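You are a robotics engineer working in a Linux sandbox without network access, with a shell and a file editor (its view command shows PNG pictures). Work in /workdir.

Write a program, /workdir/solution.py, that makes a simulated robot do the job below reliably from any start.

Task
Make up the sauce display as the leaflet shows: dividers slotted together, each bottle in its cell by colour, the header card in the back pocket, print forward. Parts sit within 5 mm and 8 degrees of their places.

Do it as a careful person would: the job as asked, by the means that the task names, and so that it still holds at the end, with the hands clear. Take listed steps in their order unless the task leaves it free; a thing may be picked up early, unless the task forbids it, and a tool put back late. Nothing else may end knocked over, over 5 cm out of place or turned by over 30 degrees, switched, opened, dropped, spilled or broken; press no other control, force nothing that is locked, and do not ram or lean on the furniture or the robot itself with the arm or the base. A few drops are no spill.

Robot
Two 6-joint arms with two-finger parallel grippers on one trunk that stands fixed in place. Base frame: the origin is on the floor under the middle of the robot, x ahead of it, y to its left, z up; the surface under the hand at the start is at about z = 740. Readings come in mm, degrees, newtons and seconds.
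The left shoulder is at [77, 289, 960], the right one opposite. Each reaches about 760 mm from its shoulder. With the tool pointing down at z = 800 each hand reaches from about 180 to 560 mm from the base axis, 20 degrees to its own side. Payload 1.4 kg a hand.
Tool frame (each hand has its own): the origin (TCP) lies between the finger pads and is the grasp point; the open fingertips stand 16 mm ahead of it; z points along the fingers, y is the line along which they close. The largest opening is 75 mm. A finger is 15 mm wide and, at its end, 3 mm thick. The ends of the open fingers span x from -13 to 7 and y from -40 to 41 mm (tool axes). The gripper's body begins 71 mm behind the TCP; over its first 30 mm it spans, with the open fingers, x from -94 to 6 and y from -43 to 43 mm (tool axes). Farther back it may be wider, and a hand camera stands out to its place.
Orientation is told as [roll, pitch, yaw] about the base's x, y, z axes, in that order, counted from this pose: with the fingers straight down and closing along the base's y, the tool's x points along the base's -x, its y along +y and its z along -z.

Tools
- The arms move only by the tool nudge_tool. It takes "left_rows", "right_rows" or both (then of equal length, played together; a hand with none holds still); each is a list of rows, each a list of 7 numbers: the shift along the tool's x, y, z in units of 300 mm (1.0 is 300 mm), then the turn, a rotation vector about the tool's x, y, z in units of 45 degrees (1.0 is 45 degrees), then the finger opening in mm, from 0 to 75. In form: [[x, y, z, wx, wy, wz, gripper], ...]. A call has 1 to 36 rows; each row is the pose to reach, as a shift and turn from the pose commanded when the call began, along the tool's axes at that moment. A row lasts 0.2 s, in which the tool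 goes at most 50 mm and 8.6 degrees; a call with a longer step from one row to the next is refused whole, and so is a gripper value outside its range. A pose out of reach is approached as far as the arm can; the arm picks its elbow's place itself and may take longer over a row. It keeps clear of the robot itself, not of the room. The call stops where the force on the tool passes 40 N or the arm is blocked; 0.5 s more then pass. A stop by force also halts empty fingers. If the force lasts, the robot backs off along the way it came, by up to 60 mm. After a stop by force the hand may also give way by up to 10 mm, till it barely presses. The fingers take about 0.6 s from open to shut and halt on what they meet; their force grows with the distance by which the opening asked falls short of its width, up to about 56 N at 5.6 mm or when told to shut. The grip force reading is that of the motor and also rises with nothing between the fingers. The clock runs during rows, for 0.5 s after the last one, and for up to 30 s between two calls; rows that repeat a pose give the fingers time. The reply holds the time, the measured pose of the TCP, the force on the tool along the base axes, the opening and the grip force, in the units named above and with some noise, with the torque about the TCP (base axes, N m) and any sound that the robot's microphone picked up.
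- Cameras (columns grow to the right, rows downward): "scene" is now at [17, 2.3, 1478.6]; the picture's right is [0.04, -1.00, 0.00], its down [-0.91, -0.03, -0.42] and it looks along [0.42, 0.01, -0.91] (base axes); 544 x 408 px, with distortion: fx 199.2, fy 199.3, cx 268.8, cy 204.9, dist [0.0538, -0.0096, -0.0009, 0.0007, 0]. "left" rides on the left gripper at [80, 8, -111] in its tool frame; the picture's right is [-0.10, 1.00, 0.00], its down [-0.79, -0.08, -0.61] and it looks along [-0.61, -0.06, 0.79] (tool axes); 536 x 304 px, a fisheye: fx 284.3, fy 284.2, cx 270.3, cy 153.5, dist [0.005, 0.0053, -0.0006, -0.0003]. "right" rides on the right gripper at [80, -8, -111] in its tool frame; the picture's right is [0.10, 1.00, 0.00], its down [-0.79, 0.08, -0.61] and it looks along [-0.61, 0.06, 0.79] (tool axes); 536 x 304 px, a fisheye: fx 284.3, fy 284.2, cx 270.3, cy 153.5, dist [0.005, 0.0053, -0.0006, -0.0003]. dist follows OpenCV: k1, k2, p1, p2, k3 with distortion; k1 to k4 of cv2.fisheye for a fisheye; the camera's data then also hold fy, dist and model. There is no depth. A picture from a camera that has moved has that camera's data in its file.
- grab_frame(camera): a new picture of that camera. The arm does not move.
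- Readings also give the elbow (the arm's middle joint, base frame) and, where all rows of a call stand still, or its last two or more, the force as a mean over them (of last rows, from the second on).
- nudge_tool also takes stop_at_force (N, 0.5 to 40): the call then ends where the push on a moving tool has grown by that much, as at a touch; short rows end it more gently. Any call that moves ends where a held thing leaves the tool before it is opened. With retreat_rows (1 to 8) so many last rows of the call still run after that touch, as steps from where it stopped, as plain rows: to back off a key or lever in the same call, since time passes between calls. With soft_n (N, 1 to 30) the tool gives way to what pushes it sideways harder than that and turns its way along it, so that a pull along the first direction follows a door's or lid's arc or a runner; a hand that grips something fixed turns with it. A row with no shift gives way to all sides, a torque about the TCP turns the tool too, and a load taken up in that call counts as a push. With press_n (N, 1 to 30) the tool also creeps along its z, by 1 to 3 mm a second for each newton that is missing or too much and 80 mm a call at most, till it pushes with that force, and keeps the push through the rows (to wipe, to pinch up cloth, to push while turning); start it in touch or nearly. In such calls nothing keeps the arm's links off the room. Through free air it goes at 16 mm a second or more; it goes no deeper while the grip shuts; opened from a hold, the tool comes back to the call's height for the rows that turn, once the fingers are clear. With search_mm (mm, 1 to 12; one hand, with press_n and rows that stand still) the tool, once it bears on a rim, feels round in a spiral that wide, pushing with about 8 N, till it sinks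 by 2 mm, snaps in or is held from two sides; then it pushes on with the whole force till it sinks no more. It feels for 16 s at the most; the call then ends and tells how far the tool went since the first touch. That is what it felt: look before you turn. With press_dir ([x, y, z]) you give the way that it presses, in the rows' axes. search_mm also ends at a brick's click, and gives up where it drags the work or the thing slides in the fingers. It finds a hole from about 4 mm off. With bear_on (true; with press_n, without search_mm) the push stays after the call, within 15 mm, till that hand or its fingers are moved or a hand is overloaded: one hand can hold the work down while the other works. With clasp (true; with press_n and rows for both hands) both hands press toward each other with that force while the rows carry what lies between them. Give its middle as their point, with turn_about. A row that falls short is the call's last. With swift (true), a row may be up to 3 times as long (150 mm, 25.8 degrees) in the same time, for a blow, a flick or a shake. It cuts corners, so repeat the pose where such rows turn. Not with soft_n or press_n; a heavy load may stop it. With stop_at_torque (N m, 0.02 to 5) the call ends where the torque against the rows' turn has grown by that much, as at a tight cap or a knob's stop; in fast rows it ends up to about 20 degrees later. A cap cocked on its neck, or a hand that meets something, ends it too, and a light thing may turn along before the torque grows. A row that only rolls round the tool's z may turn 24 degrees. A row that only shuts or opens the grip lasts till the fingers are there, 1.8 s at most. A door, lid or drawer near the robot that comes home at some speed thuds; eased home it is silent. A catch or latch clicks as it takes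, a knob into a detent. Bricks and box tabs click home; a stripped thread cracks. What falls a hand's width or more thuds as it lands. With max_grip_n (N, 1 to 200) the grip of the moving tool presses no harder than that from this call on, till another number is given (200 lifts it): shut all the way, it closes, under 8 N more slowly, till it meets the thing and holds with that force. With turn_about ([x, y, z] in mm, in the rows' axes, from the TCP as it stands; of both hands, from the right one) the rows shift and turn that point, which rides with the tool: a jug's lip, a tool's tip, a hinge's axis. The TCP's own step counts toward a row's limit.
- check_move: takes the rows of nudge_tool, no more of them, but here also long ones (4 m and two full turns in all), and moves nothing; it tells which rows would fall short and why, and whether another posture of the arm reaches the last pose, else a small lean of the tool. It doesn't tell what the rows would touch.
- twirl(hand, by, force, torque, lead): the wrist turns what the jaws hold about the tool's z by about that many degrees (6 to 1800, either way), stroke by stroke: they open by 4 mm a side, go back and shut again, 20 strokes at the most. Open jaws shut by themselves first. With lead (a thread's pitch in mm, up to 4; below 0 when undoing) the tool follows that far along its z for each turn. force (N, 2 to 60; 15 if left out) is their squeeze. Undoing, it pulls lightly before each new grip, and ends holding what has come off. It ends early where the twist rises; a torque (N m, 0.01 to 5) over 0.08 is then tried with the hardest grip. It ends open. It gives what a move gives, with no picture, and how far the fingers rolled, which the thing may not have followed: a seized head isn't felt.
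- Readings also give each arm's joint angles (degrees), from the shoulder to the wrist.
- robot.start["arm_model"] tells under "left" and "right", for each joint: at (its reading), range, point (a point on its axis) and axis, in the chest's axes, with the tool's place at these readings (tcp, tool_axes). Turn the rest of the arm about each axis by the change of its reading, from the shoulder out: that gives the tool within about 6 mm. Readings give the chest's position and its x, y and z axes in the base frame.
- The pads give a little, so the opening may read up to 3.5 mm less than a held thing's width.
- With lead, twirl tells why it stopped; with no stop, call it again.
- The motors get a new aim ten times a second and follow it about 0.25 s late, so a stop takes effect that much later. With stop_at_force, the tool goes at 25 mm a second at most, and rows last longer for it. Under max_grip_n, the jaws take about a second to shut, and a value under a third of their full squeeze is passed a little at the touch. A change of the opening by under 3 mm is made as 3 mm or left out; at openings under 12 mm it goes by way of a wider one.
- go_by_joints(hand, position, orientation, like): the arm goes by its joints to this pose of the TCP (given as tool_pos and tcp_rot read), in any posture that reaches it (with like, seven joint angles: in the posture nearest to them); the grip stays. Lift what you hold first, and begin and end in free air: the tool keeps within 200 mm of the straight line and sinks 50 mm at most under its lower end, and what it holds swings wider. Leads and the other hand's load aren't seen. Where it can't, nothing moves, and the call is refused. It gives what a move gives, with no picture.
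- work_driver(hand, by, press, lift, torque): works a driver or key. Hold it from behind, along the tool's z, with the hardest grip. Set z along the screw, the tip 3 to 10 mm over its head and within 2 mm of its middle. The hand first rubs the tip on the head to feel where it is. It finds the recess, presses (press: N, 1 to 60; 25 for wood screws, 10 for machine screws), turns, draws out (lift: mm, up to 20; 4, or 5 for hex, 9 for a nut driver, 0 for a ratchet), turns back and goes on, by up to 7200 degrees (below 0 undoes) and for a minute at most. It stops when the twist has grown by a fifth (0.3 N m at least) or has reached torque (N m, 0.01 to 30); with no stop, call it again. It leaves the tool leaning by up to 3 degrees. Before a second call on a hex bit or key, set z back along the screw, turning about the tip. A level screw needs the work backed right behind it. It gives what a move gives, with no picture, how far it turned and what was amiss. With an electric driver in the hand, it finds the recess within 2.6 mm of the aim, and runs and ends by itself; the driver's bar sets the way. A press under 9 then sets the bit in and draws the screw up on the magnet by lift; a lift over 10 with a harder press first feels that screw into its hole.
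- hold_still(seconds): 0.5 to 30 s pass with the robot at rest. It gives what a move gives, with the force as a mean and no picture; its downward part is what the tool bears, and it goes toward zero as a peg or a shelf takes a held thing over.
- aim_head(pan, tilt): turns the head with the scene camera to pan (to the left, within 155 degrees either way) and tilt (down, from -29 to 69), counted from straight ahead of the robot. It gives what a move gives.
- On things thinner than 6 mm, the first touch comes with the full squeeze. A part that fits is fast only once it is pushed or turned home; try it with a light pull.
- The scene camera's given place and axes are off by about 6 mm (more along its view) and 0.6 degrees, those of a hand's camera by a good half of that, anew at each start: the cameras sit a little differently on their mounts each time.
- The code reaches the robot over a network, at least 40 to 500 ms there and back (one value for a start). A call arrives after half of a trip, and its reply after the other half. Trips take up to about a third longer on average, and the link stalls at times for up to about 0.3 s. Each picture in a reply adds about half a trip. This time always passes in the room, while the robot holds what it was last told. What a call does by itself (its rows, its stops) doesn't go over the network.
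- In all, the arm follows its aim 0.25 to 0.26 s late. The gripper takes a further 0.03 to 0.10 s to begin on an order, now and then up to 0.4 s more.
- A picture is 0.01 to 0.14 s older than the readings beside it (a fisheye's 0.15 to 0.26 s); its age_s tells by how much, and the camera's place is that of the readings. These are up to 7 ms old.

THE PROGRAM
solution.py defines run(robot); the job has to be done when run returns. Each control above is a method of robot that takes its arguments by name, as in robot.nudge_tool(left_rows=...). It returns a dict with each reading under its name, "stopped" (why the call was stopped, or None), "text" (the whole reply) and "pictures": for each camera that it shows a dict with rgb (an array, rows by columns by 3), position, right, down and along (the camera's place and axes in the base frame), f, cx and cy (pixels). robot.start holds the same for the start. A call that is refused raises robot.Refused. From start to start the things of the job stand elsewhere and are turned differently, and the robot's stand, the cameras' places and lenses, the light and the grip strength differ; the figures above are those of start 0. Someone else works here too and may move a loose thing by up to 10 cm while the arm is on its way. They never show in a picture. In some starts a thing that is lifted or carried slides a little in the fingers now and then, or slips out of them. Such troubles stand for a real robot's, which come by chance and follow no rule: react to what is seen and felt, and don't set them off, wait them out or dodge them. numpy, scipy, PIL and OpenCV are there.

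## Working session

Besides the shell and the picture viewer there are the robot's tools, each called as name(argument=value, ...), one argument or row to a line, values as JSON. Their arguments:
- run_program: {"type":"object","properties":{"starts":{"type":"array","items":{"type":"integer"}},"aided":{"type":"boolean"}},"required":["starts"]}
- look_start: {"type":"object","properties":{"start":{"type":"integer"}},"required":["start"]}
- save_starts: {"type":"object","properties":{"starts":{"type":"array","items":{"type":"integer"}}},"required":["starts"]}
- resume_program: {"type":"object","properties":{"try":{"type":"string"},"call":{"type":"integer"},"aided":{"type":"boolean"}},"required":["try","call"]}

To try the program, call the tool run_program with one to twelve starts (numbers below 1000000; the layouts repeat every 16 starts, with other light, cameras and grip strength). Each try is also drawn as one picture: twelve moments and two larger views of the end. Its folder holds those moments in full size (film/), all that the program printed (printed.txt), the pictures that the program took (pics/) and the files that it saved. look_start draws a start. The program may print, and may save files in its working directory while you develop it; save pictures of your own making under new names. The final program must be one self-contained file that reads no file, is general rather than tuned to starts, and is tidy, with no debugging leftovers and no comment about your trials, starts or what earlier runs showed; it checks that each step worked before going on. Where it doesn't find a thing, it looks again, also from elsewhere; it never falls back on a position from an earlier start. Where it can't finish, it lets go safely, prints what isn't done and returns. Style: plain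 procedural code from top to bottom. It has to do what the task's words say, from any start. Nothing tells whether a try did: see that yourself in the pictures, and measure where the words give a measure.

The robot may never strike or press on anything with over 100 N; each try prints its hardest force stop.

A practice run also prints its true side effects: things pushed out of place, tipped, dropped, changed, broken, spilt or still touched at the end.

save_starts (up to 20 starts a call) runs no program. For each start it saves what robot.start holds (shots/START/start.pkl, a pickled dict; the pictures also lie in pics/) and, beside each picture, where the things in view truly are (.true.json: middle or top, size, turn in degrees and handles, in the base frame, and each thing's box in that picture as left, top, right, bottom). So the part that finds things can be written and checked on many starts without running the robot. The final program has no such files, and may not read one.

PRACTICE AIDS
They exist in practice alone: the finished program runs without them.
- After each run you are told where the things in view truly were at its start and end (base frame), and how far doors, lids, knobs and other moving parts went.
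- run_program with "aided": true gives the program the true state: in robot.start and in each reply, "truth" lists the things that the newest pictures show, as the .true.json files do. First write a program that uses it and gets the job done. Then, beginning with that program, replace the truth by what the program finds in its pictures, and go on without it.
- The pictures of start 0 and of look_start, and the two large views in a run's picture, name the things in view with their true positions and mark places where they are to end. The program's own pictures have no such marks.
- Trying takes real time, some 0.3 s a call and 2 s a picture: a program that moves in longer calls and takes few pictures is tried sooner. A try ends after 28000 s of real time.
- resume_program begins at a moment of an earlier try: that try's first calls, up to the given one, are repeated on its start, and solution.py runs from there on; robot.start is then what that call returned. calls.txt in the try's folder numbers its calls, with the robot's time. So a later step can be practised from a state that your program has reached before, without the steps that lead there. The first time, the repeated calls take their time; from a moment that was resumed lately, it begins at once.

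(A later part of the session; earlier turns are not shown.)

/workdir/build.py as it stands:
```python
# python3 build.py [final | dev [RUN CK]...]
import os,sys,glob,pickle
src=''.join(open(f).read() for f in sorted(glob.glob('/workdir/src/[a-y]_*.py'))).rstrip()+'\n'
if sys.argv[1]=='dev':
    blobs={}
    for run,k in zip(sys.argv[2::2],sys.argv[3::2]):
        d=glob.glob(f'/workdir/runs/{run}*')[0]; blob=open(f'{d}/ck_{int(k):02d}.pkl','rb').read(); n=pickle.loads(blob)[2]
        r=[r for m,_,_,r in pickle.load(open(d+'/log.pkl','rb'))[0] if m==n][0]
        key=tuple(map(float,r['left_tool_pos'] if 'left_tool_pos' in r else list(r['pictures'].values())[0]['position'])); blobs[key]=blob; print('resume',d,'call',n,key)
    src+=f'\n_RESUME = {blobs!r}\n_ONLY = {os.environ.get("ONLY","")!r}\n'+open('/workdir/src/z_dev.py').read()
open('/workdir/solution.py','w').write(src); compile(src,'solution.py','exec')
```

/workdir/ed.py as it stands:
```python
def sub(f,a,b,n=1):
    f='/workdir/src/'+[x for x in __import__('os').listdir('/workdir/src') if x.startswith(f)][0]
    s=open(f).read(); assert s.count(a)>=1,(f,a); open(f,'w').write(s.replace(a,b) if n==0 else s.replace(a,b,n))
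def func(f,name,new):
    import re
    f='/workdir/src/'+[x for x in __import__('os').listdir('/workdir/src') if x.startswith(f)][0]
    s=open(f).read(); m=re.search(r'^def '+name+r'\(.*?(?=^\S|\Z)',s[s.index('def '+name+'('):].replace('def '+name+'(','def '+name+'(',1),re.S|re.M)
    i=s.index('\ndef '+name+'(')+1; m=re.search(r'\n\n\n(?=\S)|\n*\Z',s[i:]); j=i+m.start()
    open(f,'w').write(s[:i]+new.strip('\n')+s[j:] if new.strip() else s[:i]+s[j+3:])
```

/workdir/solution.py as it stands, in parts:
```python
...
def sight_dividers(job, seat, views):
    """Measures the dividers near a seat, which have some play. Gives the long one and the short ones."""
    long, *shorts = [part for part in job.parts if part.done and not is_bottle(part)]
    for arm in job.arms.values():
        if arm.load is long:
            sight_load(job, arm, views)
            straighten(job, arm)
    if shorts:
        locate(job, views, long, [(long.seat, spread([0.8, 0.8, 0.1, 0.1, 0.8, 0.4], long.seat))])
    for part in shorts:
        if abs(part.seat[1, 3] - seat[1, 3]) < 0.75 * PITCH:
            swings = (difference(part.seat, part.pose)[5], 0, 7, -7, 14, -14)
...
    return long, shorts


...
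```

```bash
cd /workdir && python3 - <<'EOF'
from ed import *
sub('i','''    for arm in job.arms.values():
        arm.aim = arm.reading
        raised''','''    for arm in job.arms.values():
        arm.aim = arm.reading
    for arm in job.arms.values():
        raised''')
EOF
ls runs/025_start118 | grep -v ck_; ls runs/025_start118/film | head -20; cp -r src tmp/src_v25; python3 build.py final && cp solution.py tmp/final_b.py && sed -n '/taking a part and setting it in/,$p' solution.py | sed -n '1,215p'
```

```text
calls.txt
film
film.png
log.pkl
pics
printed.txt
snaps.pkl
solution.py
trace.txt
00_0s.png
01_43s.png
02_90s.png
03_180s.png
04_274s.png
05_410s.png
06_543s.png
07_615s.png
08_721s.png
09_926s.png
10_1068s.png
11_1185s.png
# ---------------------------------------------------------------- taking a part and setting it in

# Where to aim, across and along the part, from one try at setting it in to the next.
NUDGES = [(0, 0), (0, 0), (1.2, 1.8), (-1.2, -1.8), (-1.2, 1.8), (1.2, -1.8), (0, 3), (0, -3)]


def both_views(job, arm):
    return [look(job, arm), look(job, other_arm(job, arm))]


def waiting_guesses(part):
    """Where a part may be that waits. A fallen bottle may rest with an end on something,
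    and a stand leaves a board room to lean."""
    if is_lying(part):
        return [(pose, spread([3, 12, 12, 8, 4, 0.01], pose)) for pose in (part.pose, part.pose @ turn("y", -10))]
    if is_bottle(part):
        return [(part.pose, spread([12, 12, 0.7, 0.3, 0.3, 0.01]))]
    leaning = [part.pose @ turn("y", lean) for lean in (0, 3, -3, 6, -6)]
    upright = (part.pose, spread([0.7, 4, 0.7, 0.3, 0.7, 0.3], part.pose))
    return [upright] + [(pose, spread([1.5, 6, 1, 0.5, 2, 0.7], pose)) for pose in leaning]


def sight_load(job, arm, views):
    """Measures how the part sits in the fingers, where it may have slid down. Gives by how much it has."""
    part, tool = arm.load, tool_pose(job, arm)
    carry, doubt = lever(pivot_of(part) - tool[:3, 3]), tool_doubt(job, arm)
    guesses = [(part.pose, [1.5, 0.7, 1.5, 0.5, 1.5, 0.5]), (part.pose, [5, 0.7, 5, 0.5, 5, 0.5])]
    guesses += [(shift(z=-slid) @ tool @ arm.first_grip, [4, 1, 4, 3, 4, 3]) for slid in (0, 7, 14, 21)]
    locate(job, views, part, [(pose, carry @ (spread(sigmas, tool) + doubt) @ carry.T) for pose, sigmas in guesses])
    arm.grip = inv(tool) @ part.pose
    return inv(arm.grip)[2, 3] - inv(arm.first_grip)[2, 3]


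def close_in(job, plan):
    """Brings the open fingers round the part, looking at it on the way."""
    arm, part = plan.arm, plan.part
    arm.opening = opening_for(part)
    travel(job, arm, joints_at(job, arm, grasp_pose(part, plan.hold, plan.angle, plan.skew) @ shift(z=-STAND_OFF)))
    for back in (34, 14, 6, 0):
        if back > 10:
            views = (look(job, each) for each in (arm, other_arm(job, arm)))
            seen = any(locate(job, [view], part, waiting_guesses(part)) for view in views)
            if not seen and not part.confirmed:
                raise Trouble("the part is not where it was")
        ease(job, arm, grasp_pose(part, plan.hold, plan.angle, plan.skew) @ shift(z=-back))


def hand_over(job, plan, aid):
    """Both hands bring the card near the tray, where the first can turn square to it. Then the second lets go."""
    near = new_part(plan.part.kind, shift(16, 0, 84) @ plan.seat)
    goals = [(plan.arm, near.pose @ plan.hold), (aid.arm, grasp_pose(near, aid.hold, 0, aid.skew))]
    for stages_left in (3, 2, 1):
        glide(job, [(arm, step_to(job, arm, goal) / stages_left) for arm, goal in goals], 12)
    set_fingers(job, plan.arm, 0, max_grip_n=FIRM_GRIP)
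    set_fingers(job, aid.arm, HANDLING[near.kind].opening)
    ease(job, aid.arm, tool_pose(job, aid.arm) @ shift(z=-75))
    watch(job, aid.arm, plan)


def lift_out(job, arms, height):
    """Lifts a gripped part in stages. An arm that is held back also draws towards the robot, which
    wedges a board in its stand. So the aim leads away from the robot, and more so where the part sticks."""
    starts, risen, lead, aim = [arm.reading for arm in arms], 0, 3, 5
    for _ in range(8):
        aim = min(aim + height - risen, risen + 37)
        glide(job, [(arm, difference(arm.aim, shift(lead, 0, aim) @ start)) for arm, start in zip(arms, starts)], 12)
        before, risen = risen, min((arm.reading - start)[2, 3] for arm, start in zip(arms, starts))
        if risen > height - 9:
            return
        lead += 4 * (risen < before + 8)
    glide(job, [(arm, difference(arm.aim, start)) for arm, start in zip(arms, starts)], 8)
    raise Trouble("the part binds where it stands")


def take(job, plan):
    """Grips the part, lifts it clear, and checks that it is held well."""
    arm, part, way = plan.arm, plan.part, HANDLING[plan.part.kind]
    plans = [plan, second_hand(job, plan)] if part.kind == "header card" else [plan]
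    arms = [each.arm for each in plans]
    for each in plans:
        close_in(job, each)
    for each in plans:
        set_fingers(job, each.arm, 0, max_grip_n=way.grip)
        if not way.width - 2 < each.arm.gap < way.width + 5 + each.skew:
            raise Trouble("the fingers missed the part")
    part.origin, gripped = part.pose @ turn("z", plan.angle), tool_pose(job, arm)
    lift_out(job, arms, way.lift)
    off = difference(np.eye(4), inv(gripped) @ part.origin @ plan.hold)
    arm.grip = arm.first_grip = displaced(np.eye(4), off * (1, 0, 1, 0, 1, 0)) @ inv(plan.hold)
    arm.load, part.pose, part.settled, part.confirmed = part, tool_pose(job, arm) @ arm.grip, False, False
    if len(plans) > 1:
        hand_over(job, *plans)
    if sight_load(job, arm, both_views(job, arm)) > way.slide:
        raise Trouble("the part has slid in the fingers")
    short = part.origin[2, 3] + way.lift - edge_points(solids_of([part]))[:, 2].min()
    if short > 8 and not is_bottle(part):
        rise_by(job, arm, short)


def show_load(job, arm, seat):
    """Holds the part in front of the tray, where the other hand's camera sees it past its shut fingers."""
    helper, around, options = other_arm(job, arm), obstacles(job, arm), []
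    for x, y, z in product((-112, -135), range(-80, 81, 20), (28, 42, 56)):
        part = new_part(arm.load.kind, shift(x, y - seat[1, 3], z) @ seat)
        tool = part.pose @ inv(arm.grip)
        seen = in_view(helper, tool_pose(job, helper), helper.gap, part, placed(gripper(arm.gap), tool))
        options.append((strain(job, arm, [tool], arm.gap, around) - 4 * seen, tool))
    cost, tool = min(options, key=lambda option: option[0])
    if cost < np.inf:
        travel(job, arm, joints_at(job, arm, tool))
        sight_load(job, arm, both_views(job, arm))


def straighten(job, arm):
    """Brings the long divider, which the hand still holds in the tray, back to the tray's middle line."""
    long = arm.load
    straight = shift(y=long.pose[1, 3]) @ long.seat
    for allowed in (1.6, 1.2, 1.2, 1.2):
        if norm(apply(long.pose, MOUTHS) - apply(straight, MOUTHS), axis=1).max() < allowed:
            return
        ease(job, arm, straight @ inv(arm.grip))


def sight_dividers(job, seat, views):
    """Measures the dividers near a seat, which have some play. Gives the long one and the short ones."""
    long, *shorts = [part for part in job.parts if part.done and not is_bottle(part)]
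    for arm in job.arms.values():
        if arm.load is long:
            sight_load(job, arm, views)
            straighten(job, arm)
    if shorts:
        locate(job, views, long, [(long.seat, spread([0.8, 0.8, 0.1, 0.1, 0.8, 0.4], long.seat))])
    for part in shorts:
        if abs(part.seat[1, 3] - seat[1, 3]) < 0.75 * PITCH:
            swings = (difference(part.seat, part.pose)[5], 0, 7, -7, 14, -14)
            doubt = spread([0.8, 0.7, 0.1, 0.3, 0.8, 3], part.seat)
            locate(job, views, part, [(part.seat @ turn("z", swing), doubt) for swing in swings])
    return long, shorts


def way_in(job, part, seat, views):
    """The level way from a seat to where the part enters: a short divider its slot, a bottle its cell's middle."""
    if not in_tray(seat) or part.kind in ("long divider", "header card"):
        return np.zeros(3)
    long, shorts = sight_dividers(job, seat, views)
    if is_bottle(part):
        ways = np.vstack([np.eye(3)[:2], -np.eye(3)[:2]])
        return cast(STATION + solids_of([long] + shorts), np.array([*seat[:2, 3], RIM - 2]), ways)[0] @ ways / 2
    return min(apply(long.pose, MOUTHS) - seat[:3, 3], key=norm).clip((-0.4, -3, 0), (0.4, 3, 0))


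def step_down(part, seat, rise, astray):
    """How far to lower a part at a time. It creeps where it is off its course at its entry or at the end of a slot."""
    entry = entry_height(part.kind, seat)
    if part.kind == "short divider" and HANDLING[part.kind].guided < rise < 41 and abs(astray[1]) > 0.8:
        return 0.8
    if entry + 1 < rise < entry + 9 and norm(astray) > 1.2:
        return 2
    return min(rise + 1.5, 5.5 if rise > 36 or rise < 12 else 9)


def lower(job, arm, seat, nudge):
    """Lowers the part in small steps until it is down or bears on something; True if it is in its seat.
    Each step steers it back to its course, but a board only until the tray guides it."""
    part, way, entry = arm.load, HANDLING[arm.load.kind], entry_height(arm.load.kind, seat)
    inside = min(entry, RIM - FLOOR) - 2
    looks, stops = [entry + 14, np.inf], [-9] + [stop[0] for stop in way.course if stop[0]]
    goal, offset, stuck = tool_pose(job, arm), np.zeros(3), False
    for _ in range(45):
        if looks and part.pose[2, 3] - seat[2, 3] < looks[-1]:
            views = both_views(job, arm)
            sight_load(job, arm, views)
            offset = seat[:3, :2] @ nudge + way_in(job, part, seat, views)
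            looks.pop()
        rise, start = part.pose[2, 3] - seat[2, 3], tool_pose(job, arm)
        if rise < 1.2 or stuck and arm.reading[2, 3] - arm.aim[2, 3] > way.yields + 5 * (3 < rise < inside - 20):
            break
        drop = step_down(part, seat, rise, (over(arm, part.kind, seat, rise) - part.pose)[:2, 3] + offset[:2])
        if in_tray(seat) and rise - drop < stops[-1]:
            drop = rise - stops.pop()
        if rise < min(way.guided, inside) or stuck and rise < entry + 1:
            start = shift(z=start[2, 3] - goal[2, 3]) @ goal
        aside = offset * np.interp(rise, (inside - 30, inside - 6), (0, 1))
        goal = shift(*aside) @ over(arm, part.kind, seat, rise - drop) @ inv(arm.grip)
        glide(job, [(arm, difference(reading_for(job, arm, start), reading_for(job, arm, goal)))], 8)
        stuck = drop >= 2 and part.pose[2, 3] - seat[2, 3] > rise - drop / 2
    if (4 if is_bottle(part) else -9) < part.pose[2, 3] - seat[2, 3] < inside - 20:
        sight_load(job, arm, both_views(job, arm))
    return part.pose[2, 3] - seat[2, 3] <= 4


def set_in(job, arm, seat):
    """Carries the held part over its seat and lowers it. Where it doesn't go in, it is lifted and tried again."""
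    part, hover = arm.load, hovering(arm, arm.load.kind, seat)
    for nudge in NUDGES:
        if norm((part.pose - seat)[:2, 3]) > 12 or part.pose[2, 3] > hover[2, 3] - HOVER:
            if not free_arms(job) and not is_bottle(part) and in_tray(seat):
                show_load(job, arm, seat)
            travel(job, arm, joints_at(job, arm, hover @ inv(arm.grip)))
        if lower(job, arm, seat, nudge):
            return
        rise_by(job, arm, hover[2, 3] + 10 - part.pose[2, 3])
    raise Trouble("the part does not go in")


def let_go(job, arm):
    part, arm.load = arm.load, None
    part.settled = True
    set_fingers(job, arm, HANDLING[part.kind].let_go)
    rise_by(job, arm, 40)


def seated_doubt(seat):
    return spread([2, 2, 1, 1.5, 1.5, 1], seat)
```

run_program(
  starts=[128,129,130,131,132,133,134,135,136,137,138,139],
)

```text
start 128: the program ran to its end; ended at 1385 s after 744 calls; force stops 0; side effects: none; picture: runs/027_start128/film.png
truly, at the start (base frame, mm): long divider middle [335.0, 0.0, 780.0], turned -90.0 degrees; short divider middle [560.0, 250.0, 780.0], turned 0.0 degrees; short divider middle [560.0, 195.0, 780.0], turned 0.0 degrees; short divider middle [560.0, -195.0, 780.0], turned 0.0 degrees; short divider middle [560.0, -250.0, 780.0], turned 0.0 degrees; header card middle [590.0, 0.0, 838.0], turned -90.0 degrees; red sauce bottle middle [296.0, 321.0, 796.0], turned 138.0 degrees; red sauce bottle middle [453.0, 165.0, 796.0], turned -80.0 degrees; green sauce bottle middle [330.0, 227.0, 796.0], turned 64.0 degrees; green sauce bottle middle [504.0, 392.0, 796.0], turned -19.0 degrees; yellow sauce bottle middle [360.0, -342.0, 796.0], turned 110.0 degrees; yellow sauce bottle middle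 [468.0, 279.0, 796.0], turned -118.0 degrees; green sauce bottle middle [454.0, -191.0, 796.0], turned -95.0 degrees; green sauce bottle middle [568.0, -394.0, 796.0], turned -22.0 degrees; red sauce bottle middle [358.0, -215.0, 796.0], turned -60.0 degrees; red sauce bottle middle [444.0, -329.0, 796.0], turned 129.0 degrees
truly, at the end (base frame, mm): long divider middle [465.0, 0.0, 784.0], turned -90.0 degrees; short divider middle [465.0, 23.0, 784.0], turned 1.0 degrees; short divider middle [465.0, 71.0, 784.0], turned 0.0 degrees; short divider middle [465.0, -24.0, 784.0], turned 2.0 degrees; short divider middle [465.0, -71.0, 784.0], turned 0.0 degrees; header card middle [517.0, 0.0, 842.0], turned -90.0 degrees; red sauce bottle middle [440.0, 94.0, 806.0], turned 93.0 degrees; red sauce bottle middle [489.0, 93.0, 806.0], turned -95.0 degrees; green sauce bottle middle [440.0, 46.0, 806.0], turned 19.0 degrees; green sauce bottle middle [490.0, 45.0, 806.0], turned -109.0 degrees; yellow sauce bottle middle [441.0, 0.0, 806.0], turned 110.0 degrees; yellow sauce bottle middle [487.0, 0.0, 806.0], turned -118.0 degrees; green sauce bottle middle [440.0, -48.0, 806.0], turned -95.0 degrees; green sauce bottle middle [487.0, -47.0, 806.0], turned 53.0 degrees; red sauce bottle middle [440.0, -95.0, 806.0], turned 0.0 degrees; red sauce bottle middle [490.0, -94.0, 806.0], turned -141.0 degrees

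start 129: the program ran to its end; ended at 1390 s after 820 calls; force stops 0; side effects: none; picture: runs/027_start129/film.png
truly, at the start (base frame, mm): long divider middle [385.0, 100.0, 780.0], turned -90.0 degrees; short divider middle [610.0, 350.0, 780.0], turned 0.0 degrees; short divider middle [610.0, 295.0, 780.0], turned 0.0 degrees; short divider middle [610.0, -95.0, 780.0], turned 0.0 degrees; short divider middle [610.0, -150.0, 780.0], turned 0.0 degrees; header card middle [640.0, 100.0, 838.0], turned -90.0 degrees; red sauce bottle middle [474.0, 349.0, 796.0], turned -64.0 degrees; red sauce bottle middle [506.0, 264.0, 796.0], turned 14.0 degrees; green sauce bottle middle [364.0, 318.0, 796.0], turned 65.0 degrees; green sauce bottle middle [355.0, 393.0, 796.0], turned 178.0 degrees; yellow sauce bottle middle [399.0, -196.0, 796.0], turned 3.0 degrees; yellow sauce bottle middle [626.0, 415.0, 796.0], turned 153.0 degrees; green sauce bottle middle [442.0, -79.0, 796.0], turned 85.0 degrees; green sauce bottle middle [603.0, -233.0, 796.0], turned -145.0 degrees; red sauce bottle middle [349.0, -85.0, 796.0], turned -168.0 degrees; red sauce bottle middle [517.0, -102.0, 796.0], turned -72.0 degrees
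truly, at the end (base frame, mm): long divider middle [515.0, 100.0, 784.0], turned -90.0 degrees; short divider middle [515.0, 123.0, 784.0], turned 0.0 degrees; short divider middle [514.0, 171.0, 784.0], turned -1.0 degrees; short divider middle [515.0, 76.0, 784.0], turned 0.0 degrees; short divider middle [515.0, 29.0, 784.0], turned 0.0 degrees; header card middle [566.0, 98.0, 842.0], turned -90.0 degrees; red sauce bottle middle [537.0, 193.0, 806.0], turned -109.0 degrees; red sauce bottle middle [490.0, 195.0, 806.0], turned 59.0 degrees; green sauce bottle middle [490.0, 148.0, 806.0], turned 51.0 degrees; green sauce bottle middle [539.0, 146.0, 806.0], turned 27.0 degrees; yellow sauce bottle middle [493.0, 100.0, 806.0], turned -42.0 degrees; yellow sauce bottle middle [541.0, 98.0, 806.0], turned 123.0 degrees; green sauce bottle middle [493.0, 50.0, 806.0], turned 160.0 degrees; green sauce bottle middle [539.0, 54.0, 806.0], turned -84.0 degrees; red sauce bottle middle [492.0, 7.0, 806.0], turned -153.0 degrees; red sauce bottle middle [540.0, 7.0, 806.0], turned -72.0 degrees

start 130: the program ran to its end; ended at 1258 s after 800 calls; force stops 0; side effects: none; picture: runs/027_start130/film.png
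truly, at the start (base frame, mm): long divider middle [385.0, 50.0, 780.0], turned -90.0 degrees; short divider middle [610.0, 300.0, 780.0], turned 0.0 degrees; short divider middle [610.0, 245.0, 780.0], turned 0.0 degrees; short divider middle [610.0, -145.0, 780.0], turned 0.0 degrees; short divider middle [610.0, -200.0, 780.0], turned 0.0 degrees; header card middle [640.0, 50.0, 838.0], turned -90.0 degrees; red sauce bottle middle [383.0, 371.0, 796.0], turned -83.0 degrees; red sauce bottle middle [468.0, 256.0, 796.0], turned 14.0 degrees; green sauce bottle middle [360.0, 282.0, 796.0], turned -66.0 degrees; green sauce bottle middle [577.0, 353.0, 796.0], turned 152.0 degrees; yellow sauce bottle middle [365.0, -228.0, 796.0], turned -146.0 degrees; yellow sauce bottle middle [479.0, 370.0, 796.0], turned -160.0 degrees; green sauce bottle middle [466.0, -124.0, 796.0], turned -155.0 degrees; green sauce bottle middle [521.0, -388.0, 796.0], turned -145.0 degrees; red sauce bottle middle [475.0, -205.0, 796.0], turned -94.0 degrees; red sauce bottle middle [450.0, -297.0, 796.0], turned 116.0 degrees
truly, at the end (base frame, mm): long divider middle [515.0, 49.0, 784.0], turned -90.0 degrees; short divider middle [515.0, 73.0, 784.0], turned 0.0 degrees; short divider middle [515.0, 120.0, 784.0], turned 0.0 degrees; short divider middle [515.0, -22.0, 784.0], turned 0.0 degrees; short divider middle [515.0, 25.0, 784.0], turned 1.0 degrees; header card middle [566.0, 48.0, 842.0], turned -90.0 degrees; red sauce bottle middle [490.0, 143.0, 806.0], turned -98.0 degrees; red sauce bottle middle [540.0, 144.0, 806.0], turned -76.0 degrees; green sauce bottle middle [490.0, 96.0, 806.0], turned -66.0 degrees; green sauce bottle middle [539.0, 95.0, 806.0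], turned 46.0 degrees; yellow sauce bottle middle [492.0, 50.0, 806.0], turned -176.0 degrees; yellow sauce bottle middle [538.0, 49.0, 806.0], turned -160.0 degrees; green sauce bottle middle [492.0, 1.0, 806.0], turned 145.0 degrees; green sauce bottle middle [539.0, 3.0, 806.0], turned -99.0 degrees; red sauce bottle middle [491.0, -45.0, 806.0], turned -34.0 degrees; red sauce bottle middle [538.0, -47.0, 806.0], turned -169.0 degrees

start 131: the program ran to its end; ended at 1559 s after 863 calls; force stops 0; side effects: none; picture: runs/027_start131/film.png
truly, at the start (base frame, mm): long divider middle [385.0, 100.0, 780.0], turned -90.0 degrees; short divider middle [610.0, 350.0, 780.0], turned 0.0 degrees; short divider middle [610.0, 295.0, 780.0], turned 0.0 degrees; short divider middle [610.0, -95.0, 780.0], turned 0.0 degrees; short divider middle [610.0, -150.0, 780.0], turned 0.0 degrees; header card middle [640.0, 100.0, 838.0], turned -90.0 degrees; red sauce bottle middle [358.0, 383.0, 796.0], turned -121.0 degrees; red sauce bottle middle [487.0, 266.0, 796.0], turned -109.0 degrees; green sauce bottle middle [404.0, 256.0, 796.0], turned 77.0 degrees; green sauce bottle middle [459.0, 457.0, 796.0], turned -17.0 degrees; yellow sauce bottle middle [381.0, -260.0, 796.0], turned 24.0 degrees; yellow sauce bottle middle [501.0, 379.0, 796.0], turned -45.0 degrees; green sauce bottle middle [500.0, -79.0, 796.0], turned 88.0 degrees; green sauce bottle middle [479.0, -307.0, 796.0], turned 4.0 degrees; red sauce bottle middle [390.0, -120.0, 796.0], turned -98.0 degrees; red sauce bottle middle [534.0, -205.0, 796.0], turned -21.0 degrees
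truly, at the end (base frame, mm): long divider middle [515.0, 100.0, 784.0], turned -90.0 degrees; short divider middle [515.0, 124.0, 784.0], turned -1.0 degrees; short divider middle [514.0, 171.0, 784.0], turned -1.0 degrees; short divider middle [515.0, 77.0, 784.0], turned 1.0 degrees; short divider middle [516.0, 29.0, 784.0], turned 0.0 degrees; header card middle [566.0, 99.0, 842.0], turned -90.0 degrees; red sauce bottle middle [492.0, 195.0, 806.0], turned -151.0 degrees; red sauce bottle middle [539.0, 193.0, 806.0], turned -154.0 degrees; green sauce bottle middle [490.0, 148.0, 806.0], turned 63.0 degrees; green sauce bottle middle [539.0, 146.0, 806.0], turned -92.0 degrees; yellow sauce bottle middle [491.0, 101.0, 806.0], turned 69.0 degrees; yellow sauce bottle middle [537.0, 100.0, 806.0], turned -90.0 degrees; green sauce bottle middle [490.0, 51.0, 806.0], turned 87.0 degrees; green sauce bottle middle [540.0, 54.0, 806.0], turned 50.0 degrees; red sauce bottle middle [492.0, 6.0, 806.0], turned -112.0 degrees; red sauce bottle middle [538.0, 6.0, 806.0], turned 24.0 degrees
green: a move ended early: stopped in row 5 (right hand): the held thing left the tool; the commanded pose is now the measured one

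start 132: the program ran to its end; ended at 1457 s after 770 calls; force stops 0; side effects: none; picture: runs/027_start132/film.png
truly, at the start (base frame, mm): long divider middle [335.0, 150.0, 780.0], turned -90.0 degrees; short divider middle [560.0, 400.0, 780.0], turned 0.0 degrees; short divider middle [560.0, 345.0, 780.0], turned 0.0 degrees; short divider middle [560.0, -45.0, 780.0], turned 0.0 degrees; short divider middle [560.0, -100.0, 780.0], turned 0.0 degrees; header card middle [590.0, 150.0, 838.0], turned -90.0 degrees; red sauce bottle middle [390.0, 418.0, 796.0], turned -93.0 degrees; red sauce bottle middle [439.0, 335.0, 796.0], turned -42.0 degrees; green sauce bottle middle [329.0, 366.0, 796.0], turned -92.0 degrees; green sauce bottle middle [397.0, 529.0, 796.0], turned -42.0 degrees; yellow sauce bottle middle [365.0, -102.0, 796.0], turned -44.0 degrees; yellow sauce bottle middle [562.0, 467.0, 796.0], turned -84.0 degrees; green sauce bottle middle [449.0, -19.0, 796.0], turned -61.0 degrees; green sauce bottle middle [551.0, -208.0, 796.0], turned 156.0 degrees; red sauce bottle middle [350.0, -26.0, 796.0], turned 40.0 degrees; red sauce bottle middle [477.0, -173.0, 796.0], turned -80.0 degrees
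truly, at the end (base frame, mm): long divider middle [466.0, 149.0, 784.0], turned -90.0 degrees; short divider middle [466.0, 172.0, 784.0], turned 0.0 degrees; short divider middle [465.0, 220.0, 784.0], turned 1.0 degrees; short divider middle [466.0, 78.0, 784.0], turned 1.0 degrees; short divider middle [466.0, 125.0, 784.0], turned 1.0 degrees; header card middle [516.0, 149.0, 842.0], turned -90.0 degrees; red sauce bottle middle [440.0, 244.0, 806.0], turned -108.0 degrees; red sauce bottle middle [488.0, 243.0, 806.0], turned -147.0 degrees; green sauce bottle middle [441.0, 196.0, 806.0], turned -122.0 degrees; green sauce bottle middle [489.0, 195.0, 806.0], turned -147.0 degrees; yellow sauce bottle middle [441.0, 149.0, 806.0], turned -56.0 degrees; yellow sauce bottle middle [489.0, 149.0, 806.0], turned -114.0 degrees; green sauce bottle middle [441.0, 102.0, 806.0], turned -31.0 degrees; green sauce bottle middle [489.0, 102.0, 806.0], turned -84.0 degrees; red sauce bottle middle [442.0, 54.0, 806.0], turned 55.0 degrees; red sauce bottle middle [489.0, 56.0, 806.0], turned -5.0 degrees

start 133: the program ran to its end; ended at 1169 s after 750 calls; force stops 0; side effects: none; picture: runs/027_start133/film.png
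truly, at the start (base frame, mm): long divider middle [385.0, 0.0, 780.0], turned -90.0 degrees; short divider middle [610.0, 250.0, 780.0], turned 0.0 degrees; short divider middle [610.0, 195.0, 780.0], turned 0.0 degrees; short divider middle [610.0, -195.0, 780.0], turned 0.0 degrees; short divider middle [610.0, -250.0, 780.0], turned 0.0 degrees; header card middle [640.0, 0.0, 838.0], turned -90.0 degrees; red sauce bottle middle [345.0, 232.0, 796.0], turned 69.0 degrees; red sauce bottle middle [487.0, 163.0, 796.0], turned -155.0 degrees; green sauce bottle middle [380.0, 160.0, 796.0], turned 133.0 degrees; green sauce bottle middle [420.0, 296.0, 796.0], turned 122.0 degrees; yellow sauce bottle middle [415.0, -309.0, 796.0], turned -175.0 degrees; yellow sauce bottle middle [515.0, 304.0, 796.0], turned -47.0 degrees; green sauce bottle middle [515.0, -202.0, 796.0], turned -50.0 degrees; green sauce bottle middle [613.0, -308.0, 796.0], turned -174.0 degrees; red sauce bottle middle [386.0, -187.0, 796.0], turned -77.0 degrees; red sauce bottle middle [511.0, -314.0, 796.0], turned -103.0 degrees
truly, at the end (base frame, mm): long divider middle [516.0, -1.0, 784.0], turned -90.0 degrees; short divider middle [515.0, 70.0, 784.0], turned -1.0 degrees; short divider middle [516.0, -72.0, 784.0], turned 2.0 degrees; short divider middle [516.0, -25.0, 784.0], turned 3.0 degrees; header card middle [565.0, 0.0, 842.0], turned -90.0 degrees; red sauce bottle middle [491.0, 94.0, 806.0], turned 69.0 degrees; red sauce bottle middle [538.0, 92.0, 806.0], turned 175.0 degrees; green sauce bottle middle [490.0, 48.0, 806.0], turned 163.0 degrees; green sauce bottle middle [537.0, 46.0, 806.0], turned 32.0 degrees; yellow sauce bottle middle [494.0, -2.0,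 806.0], turned -131.0 degrees; yellow sauce bottle middle [538.0, 0.0, 806.0], turned -62.0 degrees; green sauce bottle middle [538.0, -48.0, 806.0], turned -5.0 degrees; green sauce bottle middle [492.0, -50.0, 806.0], turned -129.0 degrees; red sauce bottle middle [492.0, -95.0, 806.0], turned -17.0 degrees; red sauce bottle middle [540.0, -94.0, 806.0], turned -58.0 degrees

start 134: the program ran to its end; ended at 68 s after 32 calls; force stops 0; side effects: none; picture: runs/027_start134/film.png
truly, at the start (base frame, mm): long divider middle [435.0, 0.0, 780.0], turned -90.0 degrees; short divider middle [660.0, 250.0, 780.0], turned 0.0 degrees; short divider middle [660.0, 195.0, 780.0], turned 0.0 degrees; short divider middle [660.0, -195.0, 780.0], turned 0.0 degrees; short divider middle [660.0, -250.0, 780.0], turned 0.0 degrees; header card middle [690.0, 0.0, 838.0], turned -90.0 degrees; red sauce bottle middle [394.0, 303.0, 796.0], turned 53.0 degrees; red sauce bottle middle [533.0, 164.0, 796.0], turned -80.0 degrees; green sauce bottle middle [467.0, 169.0, 796.0], turned -64.0 degrees; green sauce bottle middle [534.0, 402.0, 796.0], turned -70.0 degrees; yellow sauce bottle middle [393.0, -307.0, 796.0], turned 13.0 degrees; yellow sauce bottle middle [523.0, 241.0, 796.0], turned -94.0 degrees; green sauce bottle middle [530.0, -181.0, 796.0], turned -136.0 degrees; green sauce bottle middle [522.0, -366.0, 796.0], turned -136.0 degrees; red sauce bottle middle [418.0, -226.0, 796.0], turned -121.0 degrees; red sauce bottle middle [517.0, -302.0, 796.0], turned 90.0 degrees
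truly, at the end (base frame, mm): long divider middle [435.0, 0.0, 780.0], turned -90.0 degrees; short divider middle [660.0, 250.0, 780.0], turned 0.0 degrees; short divider middle [660.0, 195.0, 780.0], turned 0.0 degrees; short divider middle [660.0, -195.0, 780.0], turned 0.0 degrees; short divider middle [660.0, -250.0, 780.0], turned 0.0 degrees; header card middle [690.0, 0.0, 838.0], turned -90.0 degrees; red sauce bottle middle [394.0, 303.0, 796.0], turned 53.0 degrees; red sauce bottle middle [533.0, 164.0, 796.0], turned -80.0 degrees; green sauce bottle middle [467.0, 169.0, 796.0], turned -64.0 degrees; green sauce bottle middle [534.0, 402.0, 796.0], turned -70.0 degrees; yellow sauce bottle middle [393.0, -307.0, 796.0], turned 13.0 degrees; yellow sauce bottle middle [523.0, 241.0, 796.0], turned -94.0 degrees; green sauce bottle middle [530.0, -181.0, 796.0], turned -136.0 degrees; green sauce bottle middle [522.0, -366.0, 796.0], turned -136.0 degrees; red sauce bottle middle [418.0, -226.0, 796.0], turned -121.0 degrees; red sauce bottle middle [517.0, -302.0, 796.0], turned 90.0 degrees
Stopped: the right hand's camera does not make out its fingers and the tray. Not in the tray: long divider, short divider, short divider, short divider, short divider, yellow, green, green, red, red, yellow, green, green, red, red, header card

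start 135: the program ran to its end; ended at 1195 s after 739 calls; force stops 0; side effects: none; picture: runs/027_start135/film.png
truly, at the start (base frame, mm): long divider middle [385.0, 0.0, 780.0], turned -90.0 degrees; short divider middle [610.0, 250.0, 780.0], turned 0.0 degrees; short divider middle [610.0, 195.0, 780.0], turned 0.0 degrees; short divider middle [610.0, -195.0, 780.0], turned 0.0 degrees; short divider middle [610.0, -250.0, 780.0], turned 0.0 degrees; header card middle [640.0, 0.0, 838.0], turned -90.0 degrees; red sauce bottle middle [346.0, 291.0, 796.0], turned -99.0 degrees; red sauce bottle middle [483.0, 201.0, 796.0], turned 29.0 degrees; green sauce bottle middle [379.0, 212.0, 796.0], turned 164.0 degrees; green sauce bottle middle [556.0, 343.0, 796.0], turned -29.0 degrees; yellow sauce bottle middle [419.0, -278.0, 796.0], turned 178.0 degrees; yellow sauce bottle middle [456.0, 293.0, 796.0], turned -112.0 degrees; green sauce bottle middle [450.0, -199.0, 796.0], turned 167.0 degrees; green sauce bottle middle [499.0, -361.0, 796.0], turned -31.0 degrees; red sauce bottle middle [311.0, -83.0, 796.0], turned -67.0 degrees; red sauce bottle middle [505.0, -262.0, 796.0], turned -94.0 degrees
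truly, at the end (base frame, mm): long divider middle [515.0, 0.0, 784.0], turned -90.0 degrees; short divider middle [515.0, 70.0, 784.0], turned 0.0 degrees; short divider middle [516.0, 23.0, 784.0], turned 0.0 degrees; short divider middle [516.0, -25.0, 784.0], turned 0.0 degrees; short divider middle [516.0, -71.0, 784.0], turned 1.0 degrees; header card middle [565.0, -1.0, 842.0], turned -90.0 degrees; red sauce bottle middle [492.0, 94.0, 806.0], turned -114.0 degrees; red sauce bottle middle [538.0, 96.0, 806.0], turned -61.0 degrees; green sauce bottle middle [491.0, 46.0, 806.0], turned -166.0 degrees; green sauce bottle middle [539.0, 45.0, 806.0], turned -89.0 degrees; yellow sauce bottle middle [492.0, -1.0, 806.0], turned 148.0 degrees; yellow sauce bottle middle [540.0, -2.0, 806.0], turned -112.0 degrees; green sauce bottle middle [493.0, -48.0, 806.0], turned -103.0 degrees; green sauce bottle middle [541.0, -47.0, 806.0], turned 14.0 degrees; red sauce bottle middle [538.0, -97.0, 806.0], turned -81.0 degrees; red sauce bottle middle [492.0, -94.0, 806.0], turned -79.0 degrees

start 136: the program ran to its end; ended at 1385 s after 826 calls; force stops 0; side effects: none; picture: runs/027_start136/film.png
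truly, at the start (base frame, mm): long divider middle [385.0, 150.0, 780.0], turned -90.0 degrees; short divider middle [610.0, 400.0, 780.0], turned 0.0 degrees; short divider middle [610.0, 345.0, 780.0], turned 0.0 degrees; short divider middle [610.0, -45.0, 780.0], turned 0.0 degrees; short divider middle [610.0, -100.0, 780.0], turned 0.0 degrees; header card middle [640.0, 150.0, 838.0], turned -90.0 degrees; red sauce bottle middle [457.0, 403.0, 796.0], turned 33.0 degrees; red sauce bottle middle [522.0, 357.0, 796.0], turned -2.0 degrees; green sauce bottle middle [452.0, 324.0, 796.0], turned 87.0 degrees; green sauce bottle middle [362.0, 508.0, 796.0], turned 126.0 degrees; yellow sauce bottle middle [361.0, -152.0, 796.0], turned 150.0 degrees; yellow sauce bottle middle [630.0, 498.0, 796.0], turned -121.0 degrees; green sauce bottle middle [498.0, -44.0, 796.0], turned -87.0 degrees; green sauce bottle middle [581.0, -256.0, 796.0], turned 121.0 degrees; red sauce bottle middle [341.0, 59.0, 796.0], turned 158.0 degrees; red sauce bottle middle [381.0, -57.0, 796.0], turned -62.0 degrees
truly, at the end (base frame, mm): long divider middle [516.0, 150.0, 784.0], turned -90.0 degrees; short divider middle [516.0, 173.0, 784.0], turned 0.0 degrees; short divider middle [516.0, 221.0, 784.0], turned -1.0 degrees; short divider middle [516.0, 126.0, 784.0], turned 3.0 degrees; short divider middle [516.0, 79.0, 784.0], turned 1.0 degrees; header card middle [567.0, 148.0, 842.0], turned -90.0 degrees; red sauce bottle middle [492.0, 244.0, 806.0], turned 3.0 degrees; red sauce bottle middle [541.0, 246.0, 806.0], turned -62.0 degrees; green sauce bottle middle [493.0, 196.0, 806.0], turned 27.0 degrees; green sauce bottle middle [540.0, 197.0, 806.0],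 turned 66.0 degrees; yellow sauce bottle middle [491.0, 148.0, 806.0], turned 91.0 degrees; yellow sauce bottle middle [538.0, 149.0, 806.0], turned -151.0 degrees; green sauce bottle middle [492.0, 101.0, 806.0], turned -87.0 degrees; green sauce bottle middle [541.0, 106.0, 806.0], turned 135.0 degrees; red sauce bottle middle [490.0, 56.0, 806.0], turned 99.0 degrees; red sauce bottle middle [540.0, 57.0, 806.0], turned -61.0 degrees

start 137: the program ran to its end; ended at 1387 s after 846 calls; force stops 0; side effects: none; picture: runs/027_start137/film.png
truly, at the start (base frame, mm): long divider middle [385.0, -50.0, 780.0], turned -90.0 degrees; short divider middle [610.0, 200.0, 780.0], turned 0.0 degrees; short divider middle [610.0, 145.0, 780.0], turned 0.0 degrees; short divider middle [610.0, -245.0, 780.0], turned 0.0 degrees; short divider middle [610.0, -300.0, 780.0], turned 0.0 degrees; header card middle [640.0, -50.0, 838.0], turned -90.0 degrees; red sauce bottle middle [447.0, 126.0, 796.0], turned -101.0 degrees; red sauce bottle middle [521.0, 143.0, 796.0], turned 114.0 degrees; green sauce bottle middle [351.0, 147.0, 796.0], turned 131.0 degrees; green sauce bottle middle [406.0, 244.0, 796.0], turned 118.0 degrees; yellow sauce bottle middle [456.0, -406.0, 796.0], turned 62.0 degrees; yellow sauce bottle middle [548.0, 239.0, 796.0], turned -91.0 degrees; green sauce bottle middle [485.0, -256.0, 796.0], turned -57.0 degrees; green sauce bottle middle [591.0, -354.0, 796.0], turned -120.0 degrees; red sauce bottle middle [395.0, -239.0, 796.0], turned -179.0 degrees; red sauce bottle middle [421.0, -327.0, 796.0], turned -104.0 degrees
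truly, at the end (base frame, mm): long divider middle [516.0, -49.0, 784.0], turned -90.0 degrees; short divider middle [515.0, -25.0, 784.0], turned 5.0 degrees; short divider middle [515.0, 22.0, 784.0], turned 3.0 degrees; short divider middle [515.0, -121.0, 784.0], turned 1.0 degrees; short divider middle [515.0, -73.0, 784.0], turned 2.0 degrees; header card middle [567.0, -51.0, 842.0], turned -90.0 degrees; red sauce bottle middle [541.0, 46.0, 806.0], turned 170.0 degrees; red sauce bottle middle [491.0, 46.0, 806.0], turned 115.0 degrees; green sauce bottle middle [490.0, -5.0, 806.0], turned 115.0 degrees; green sauce bottle middle [540.0, 2.0, 806.0], turned 28.0 degrees; yellow sauce bottle middle [539.0, -50.0, 806.0], turned 137.0 degrees; yellow sauce bottle middle [494.0, -50.0, 806.0], turned -61.0 degrees; green sauce bottle middle [490.0, -99.0, 806.0], turned -43.0 degrees; green sauce bottle middle [539.0, -96.0, 806.0], turned -15.0 degrees; red sauce bottle middle [490.0, -145.0, 806.0], turned -180.0 degrees; red sauce bottle middle [539.0, -143.0, 806.0], turned -44.0 degrees

start 138: the program ran to its end; ended at 1148 s after 749 calls; force stops 0; side effects: none; picture: runs/027_start138/film.png
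truly, at the start (base frame, mm): long divider middle [335.0, 150.0, 780.0], turned -90.0 degrees; short divider middle [560.0, 400.0, 780.0], turned 0.0 degrees; short divider middle [560.0, 345.0, 780.0], turned 0.0 degrees; short divider middle [560.0, -45.0, 780.0], turned 0.0 degrees; short divider middle [560.0, -100.0, 780.0], turned 0.0 degrees; header card middle [590.0, 150.0, 838.0], turned -90.0 degrees; red sauce bottle middle [313.0, 437.0, 796.0], turned -55.0 degrees; red sauce bottle middle [449.0, 333.0, 796.0], turned 177.0 degrees; green sauce bottle middle [305.0, 321.0, 796.0], turned 55.0 degrees; green sauce bottle middle [418.0, 521.0, 796.0], turned 12.0 degrees; yellow sauce bottle middle [353.0, -114.0, 796.0], turned -117.0 degrees; yellow sauce bottle middle [470.0, 427.0, 796.0], turned -69.0 degrees; green sauce bottle middle [455.0, -31.0, 796.0], turned 168.0 degrees; green sauce bottle middle [523.0, -214.0, 796.0], turned -151.0 degrees; red sauce bottle middle [318.0, -11.0, 796.0], turned 92.0 degrees; red sauce bottle middle [461.0, -121.0, 796.0], turned 107.0 degrees
truly, at the end (base frame, mm): long divider middle [466.0, 150.0, 784.0], turned -89.0 degrees; short divider middle [466.0, 174.0, 784.0], turned 0.0 degrees; short divider middle [466.0, 221.0, 784.0], turned 0.0 degrees; short divider middle [466.0, 78.0, 784.0], turned 0.0 degrees; short divider middle [466.0, 126.0, 784.0], turned -3.0 degrees; header card middle [517.0, 148.0, 842.0], turned -90.0 degrees; red sauce bottle middle [440.0, 244.0, 806.0], turned -85.0 degrees; red sauce bottle middle [487.0, 245.0, 806.0], turned 116.0 degrees; green sauce bottle middle [442.0, 197.0, 806.0], turned 10.0 degrees; green sauce bottle middle [490.0, 197.0, 806.0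], turned -78.0 degrees; yellow sauce bottle middle [442.0, 150.0, 806.0], turned -161.0 degrees; yellow sauce bottle middle [489.0, 150.0, 806.0], turned -129.0 degrees; green sauce bottle middle [444.0, 105.0, 806.0], turned -178.0 degrees; green sauce bottle middle [489.0, 103.0, 806.0], turned -121.0 degrees; red sauce bottle middle [442.0, 55.0, 806.0], turned 92.0 degrees; red sauce bottle middle [490.0, 54.0, 806.0], turned 92.0 degrees

start 139: the program ran to its end; ended at 1171 s after 758 calls; force stops 0; side effects: none; picture: runs/027_start139/film.png
truly, at the start (base frame, mm): long divider middle [385.0, 0.0, 780.0], turned -90.0 degrees; short divider middle [610.0, 250.0, 780.0], turned 0.0 degrees; short divider middle [610.0, 195.0, 780.0], turned 0.0 degrees; short divider middle [610.0, -195.0, 780.0], turned 0.0 degrees; short divider middle [610.0, -250.0, 780.0], turned 0.0 degrees; header card middle [640.0, 0.0, 838.0], turned -90.0 degrees; red sauce bottle middle [449.0, 292.0, 796.0], turned -116.0 degrees; red sauce bottle middle [525.0, 201.0, 796.0], turned 114.0 degrees; green sauce bottle middle [371.0, 162.0, 796.0], turned 129.0 degrees; green sauce bottle middle [379.0, 244.0, 796.0], turned -91.0 degrees; yellow sauce bottle middle [409.0, -287.0, 796.0], turned 131.0 degrees; yellow sauce bottle middle [538.0, 345.0, 796.0], turned -158.0 degrees; green sauce bottle middle [470.0, -172.0, 796.0], turned -104.0 degrees; green sauce bottle middle [359.0, -369.0, 796.0], turned 157.0 degrees; red sauce bottle middle [362.0, -186.0, 796.0], turned 52.0 degrees; red sauce bottle middle [486.0, -283.0, 796.0], turned 84.0 degrees
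truly, at the end (base frame, mm): long divider middle [516.0, 0.0, 784.0], turned -90.0 degrees; short divider middle [515.0, 70.0, 784.0], turned 0.0 degrees; short divider middle [515.0, 24.0, 784.0], turned -1.0 degrees; short divider middle [516.0, -24.0, 784.0], turned 0.0 degrees; short divider middle [516.0, -72.0, 784.0], turned 0.0 degrees; header card middle [565.0, 1.0, 842.0], turned -90.0 degrees; red sauce bottle middle [494.0, 92.0, 806.0], turned -132.0 degrees; red sauce bottle middle [538.0, 94.0, 806.0], turned 24.0 degrees; green sauce bottle middle [538.0, 45.0, 806.0], turned 129.0 degrees; green sauce bottle middle [492.0, 46.0, 806.0], turned -120.0 degrees; yellow sauce bottle middle [491.0, 1.0, 806.0], turned 176.0 degrees; yellow sauce bottle middle [540.0, -2.0, 806.0], turned 172.0 degrees; green sauce bottle middle [540.0, -48.0, 806.0], turned -74.0 degrees; green sauce bottle middle [491.0, -48.0, 806.0], turned 157.0 degrees; red sauce bottle middle [490.0, -96.0, 806.0], turned 37.0 degrees; red sauce bottle middle [540.0, -96.0, 806.0], turned 159.0 degrees
```

```bash
cd /workdir && cat runs/027_start134/calls.txt | cut -c1-110 | tail -22; ls runs/027_start134/pics | grep png | tr '\n' ' '; ls runs/027_start133/pics | grep png | tail -8 | tr '\n' ' '; ls runs/027_start133/film | tail -2
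```

```text
11 20.5 s nudge_tool
12 20.7 s grab_frame
13 24.2 s nudge_tool
14 24.4 s grab_frame
15 29.1 s nudge_tool
16 29.2 s grab_frame
17 33.2 s nudge_tool
18 33.4 s grab_frame
19 38.6 s nudge_tool
20 44.6 s nudge_tool
21 44.7 s grab_frame
22 47.3 s nudge_tool
23 47.5 s grab_frame
24 51.0 s nudge_tool
25 51.2 s grab_frame
26 55.9 s nudge_tool
27 56.1 s grab_frame
28 60.0 s nudge_tool
29 60.1 s grab_frame
30 65.6 s nudge_tool
31 66.9 s nudge_tool
32 68.2 s nudge_tool
000_left.png 000_right.png 000_scene.png 006_scene.png 009_scene.png 012_left.png 014_left.png 017_left.png 019_left.png 022_left.png 027_right.png 029_right.png 032_right.png 034_right.png 037_right.png 766_left.png 767_right.png 770_left.png 771_right.png 794_left.png 795_right.png 798_left.png 799_right.png 10_991s.png
11_1169s.png
```

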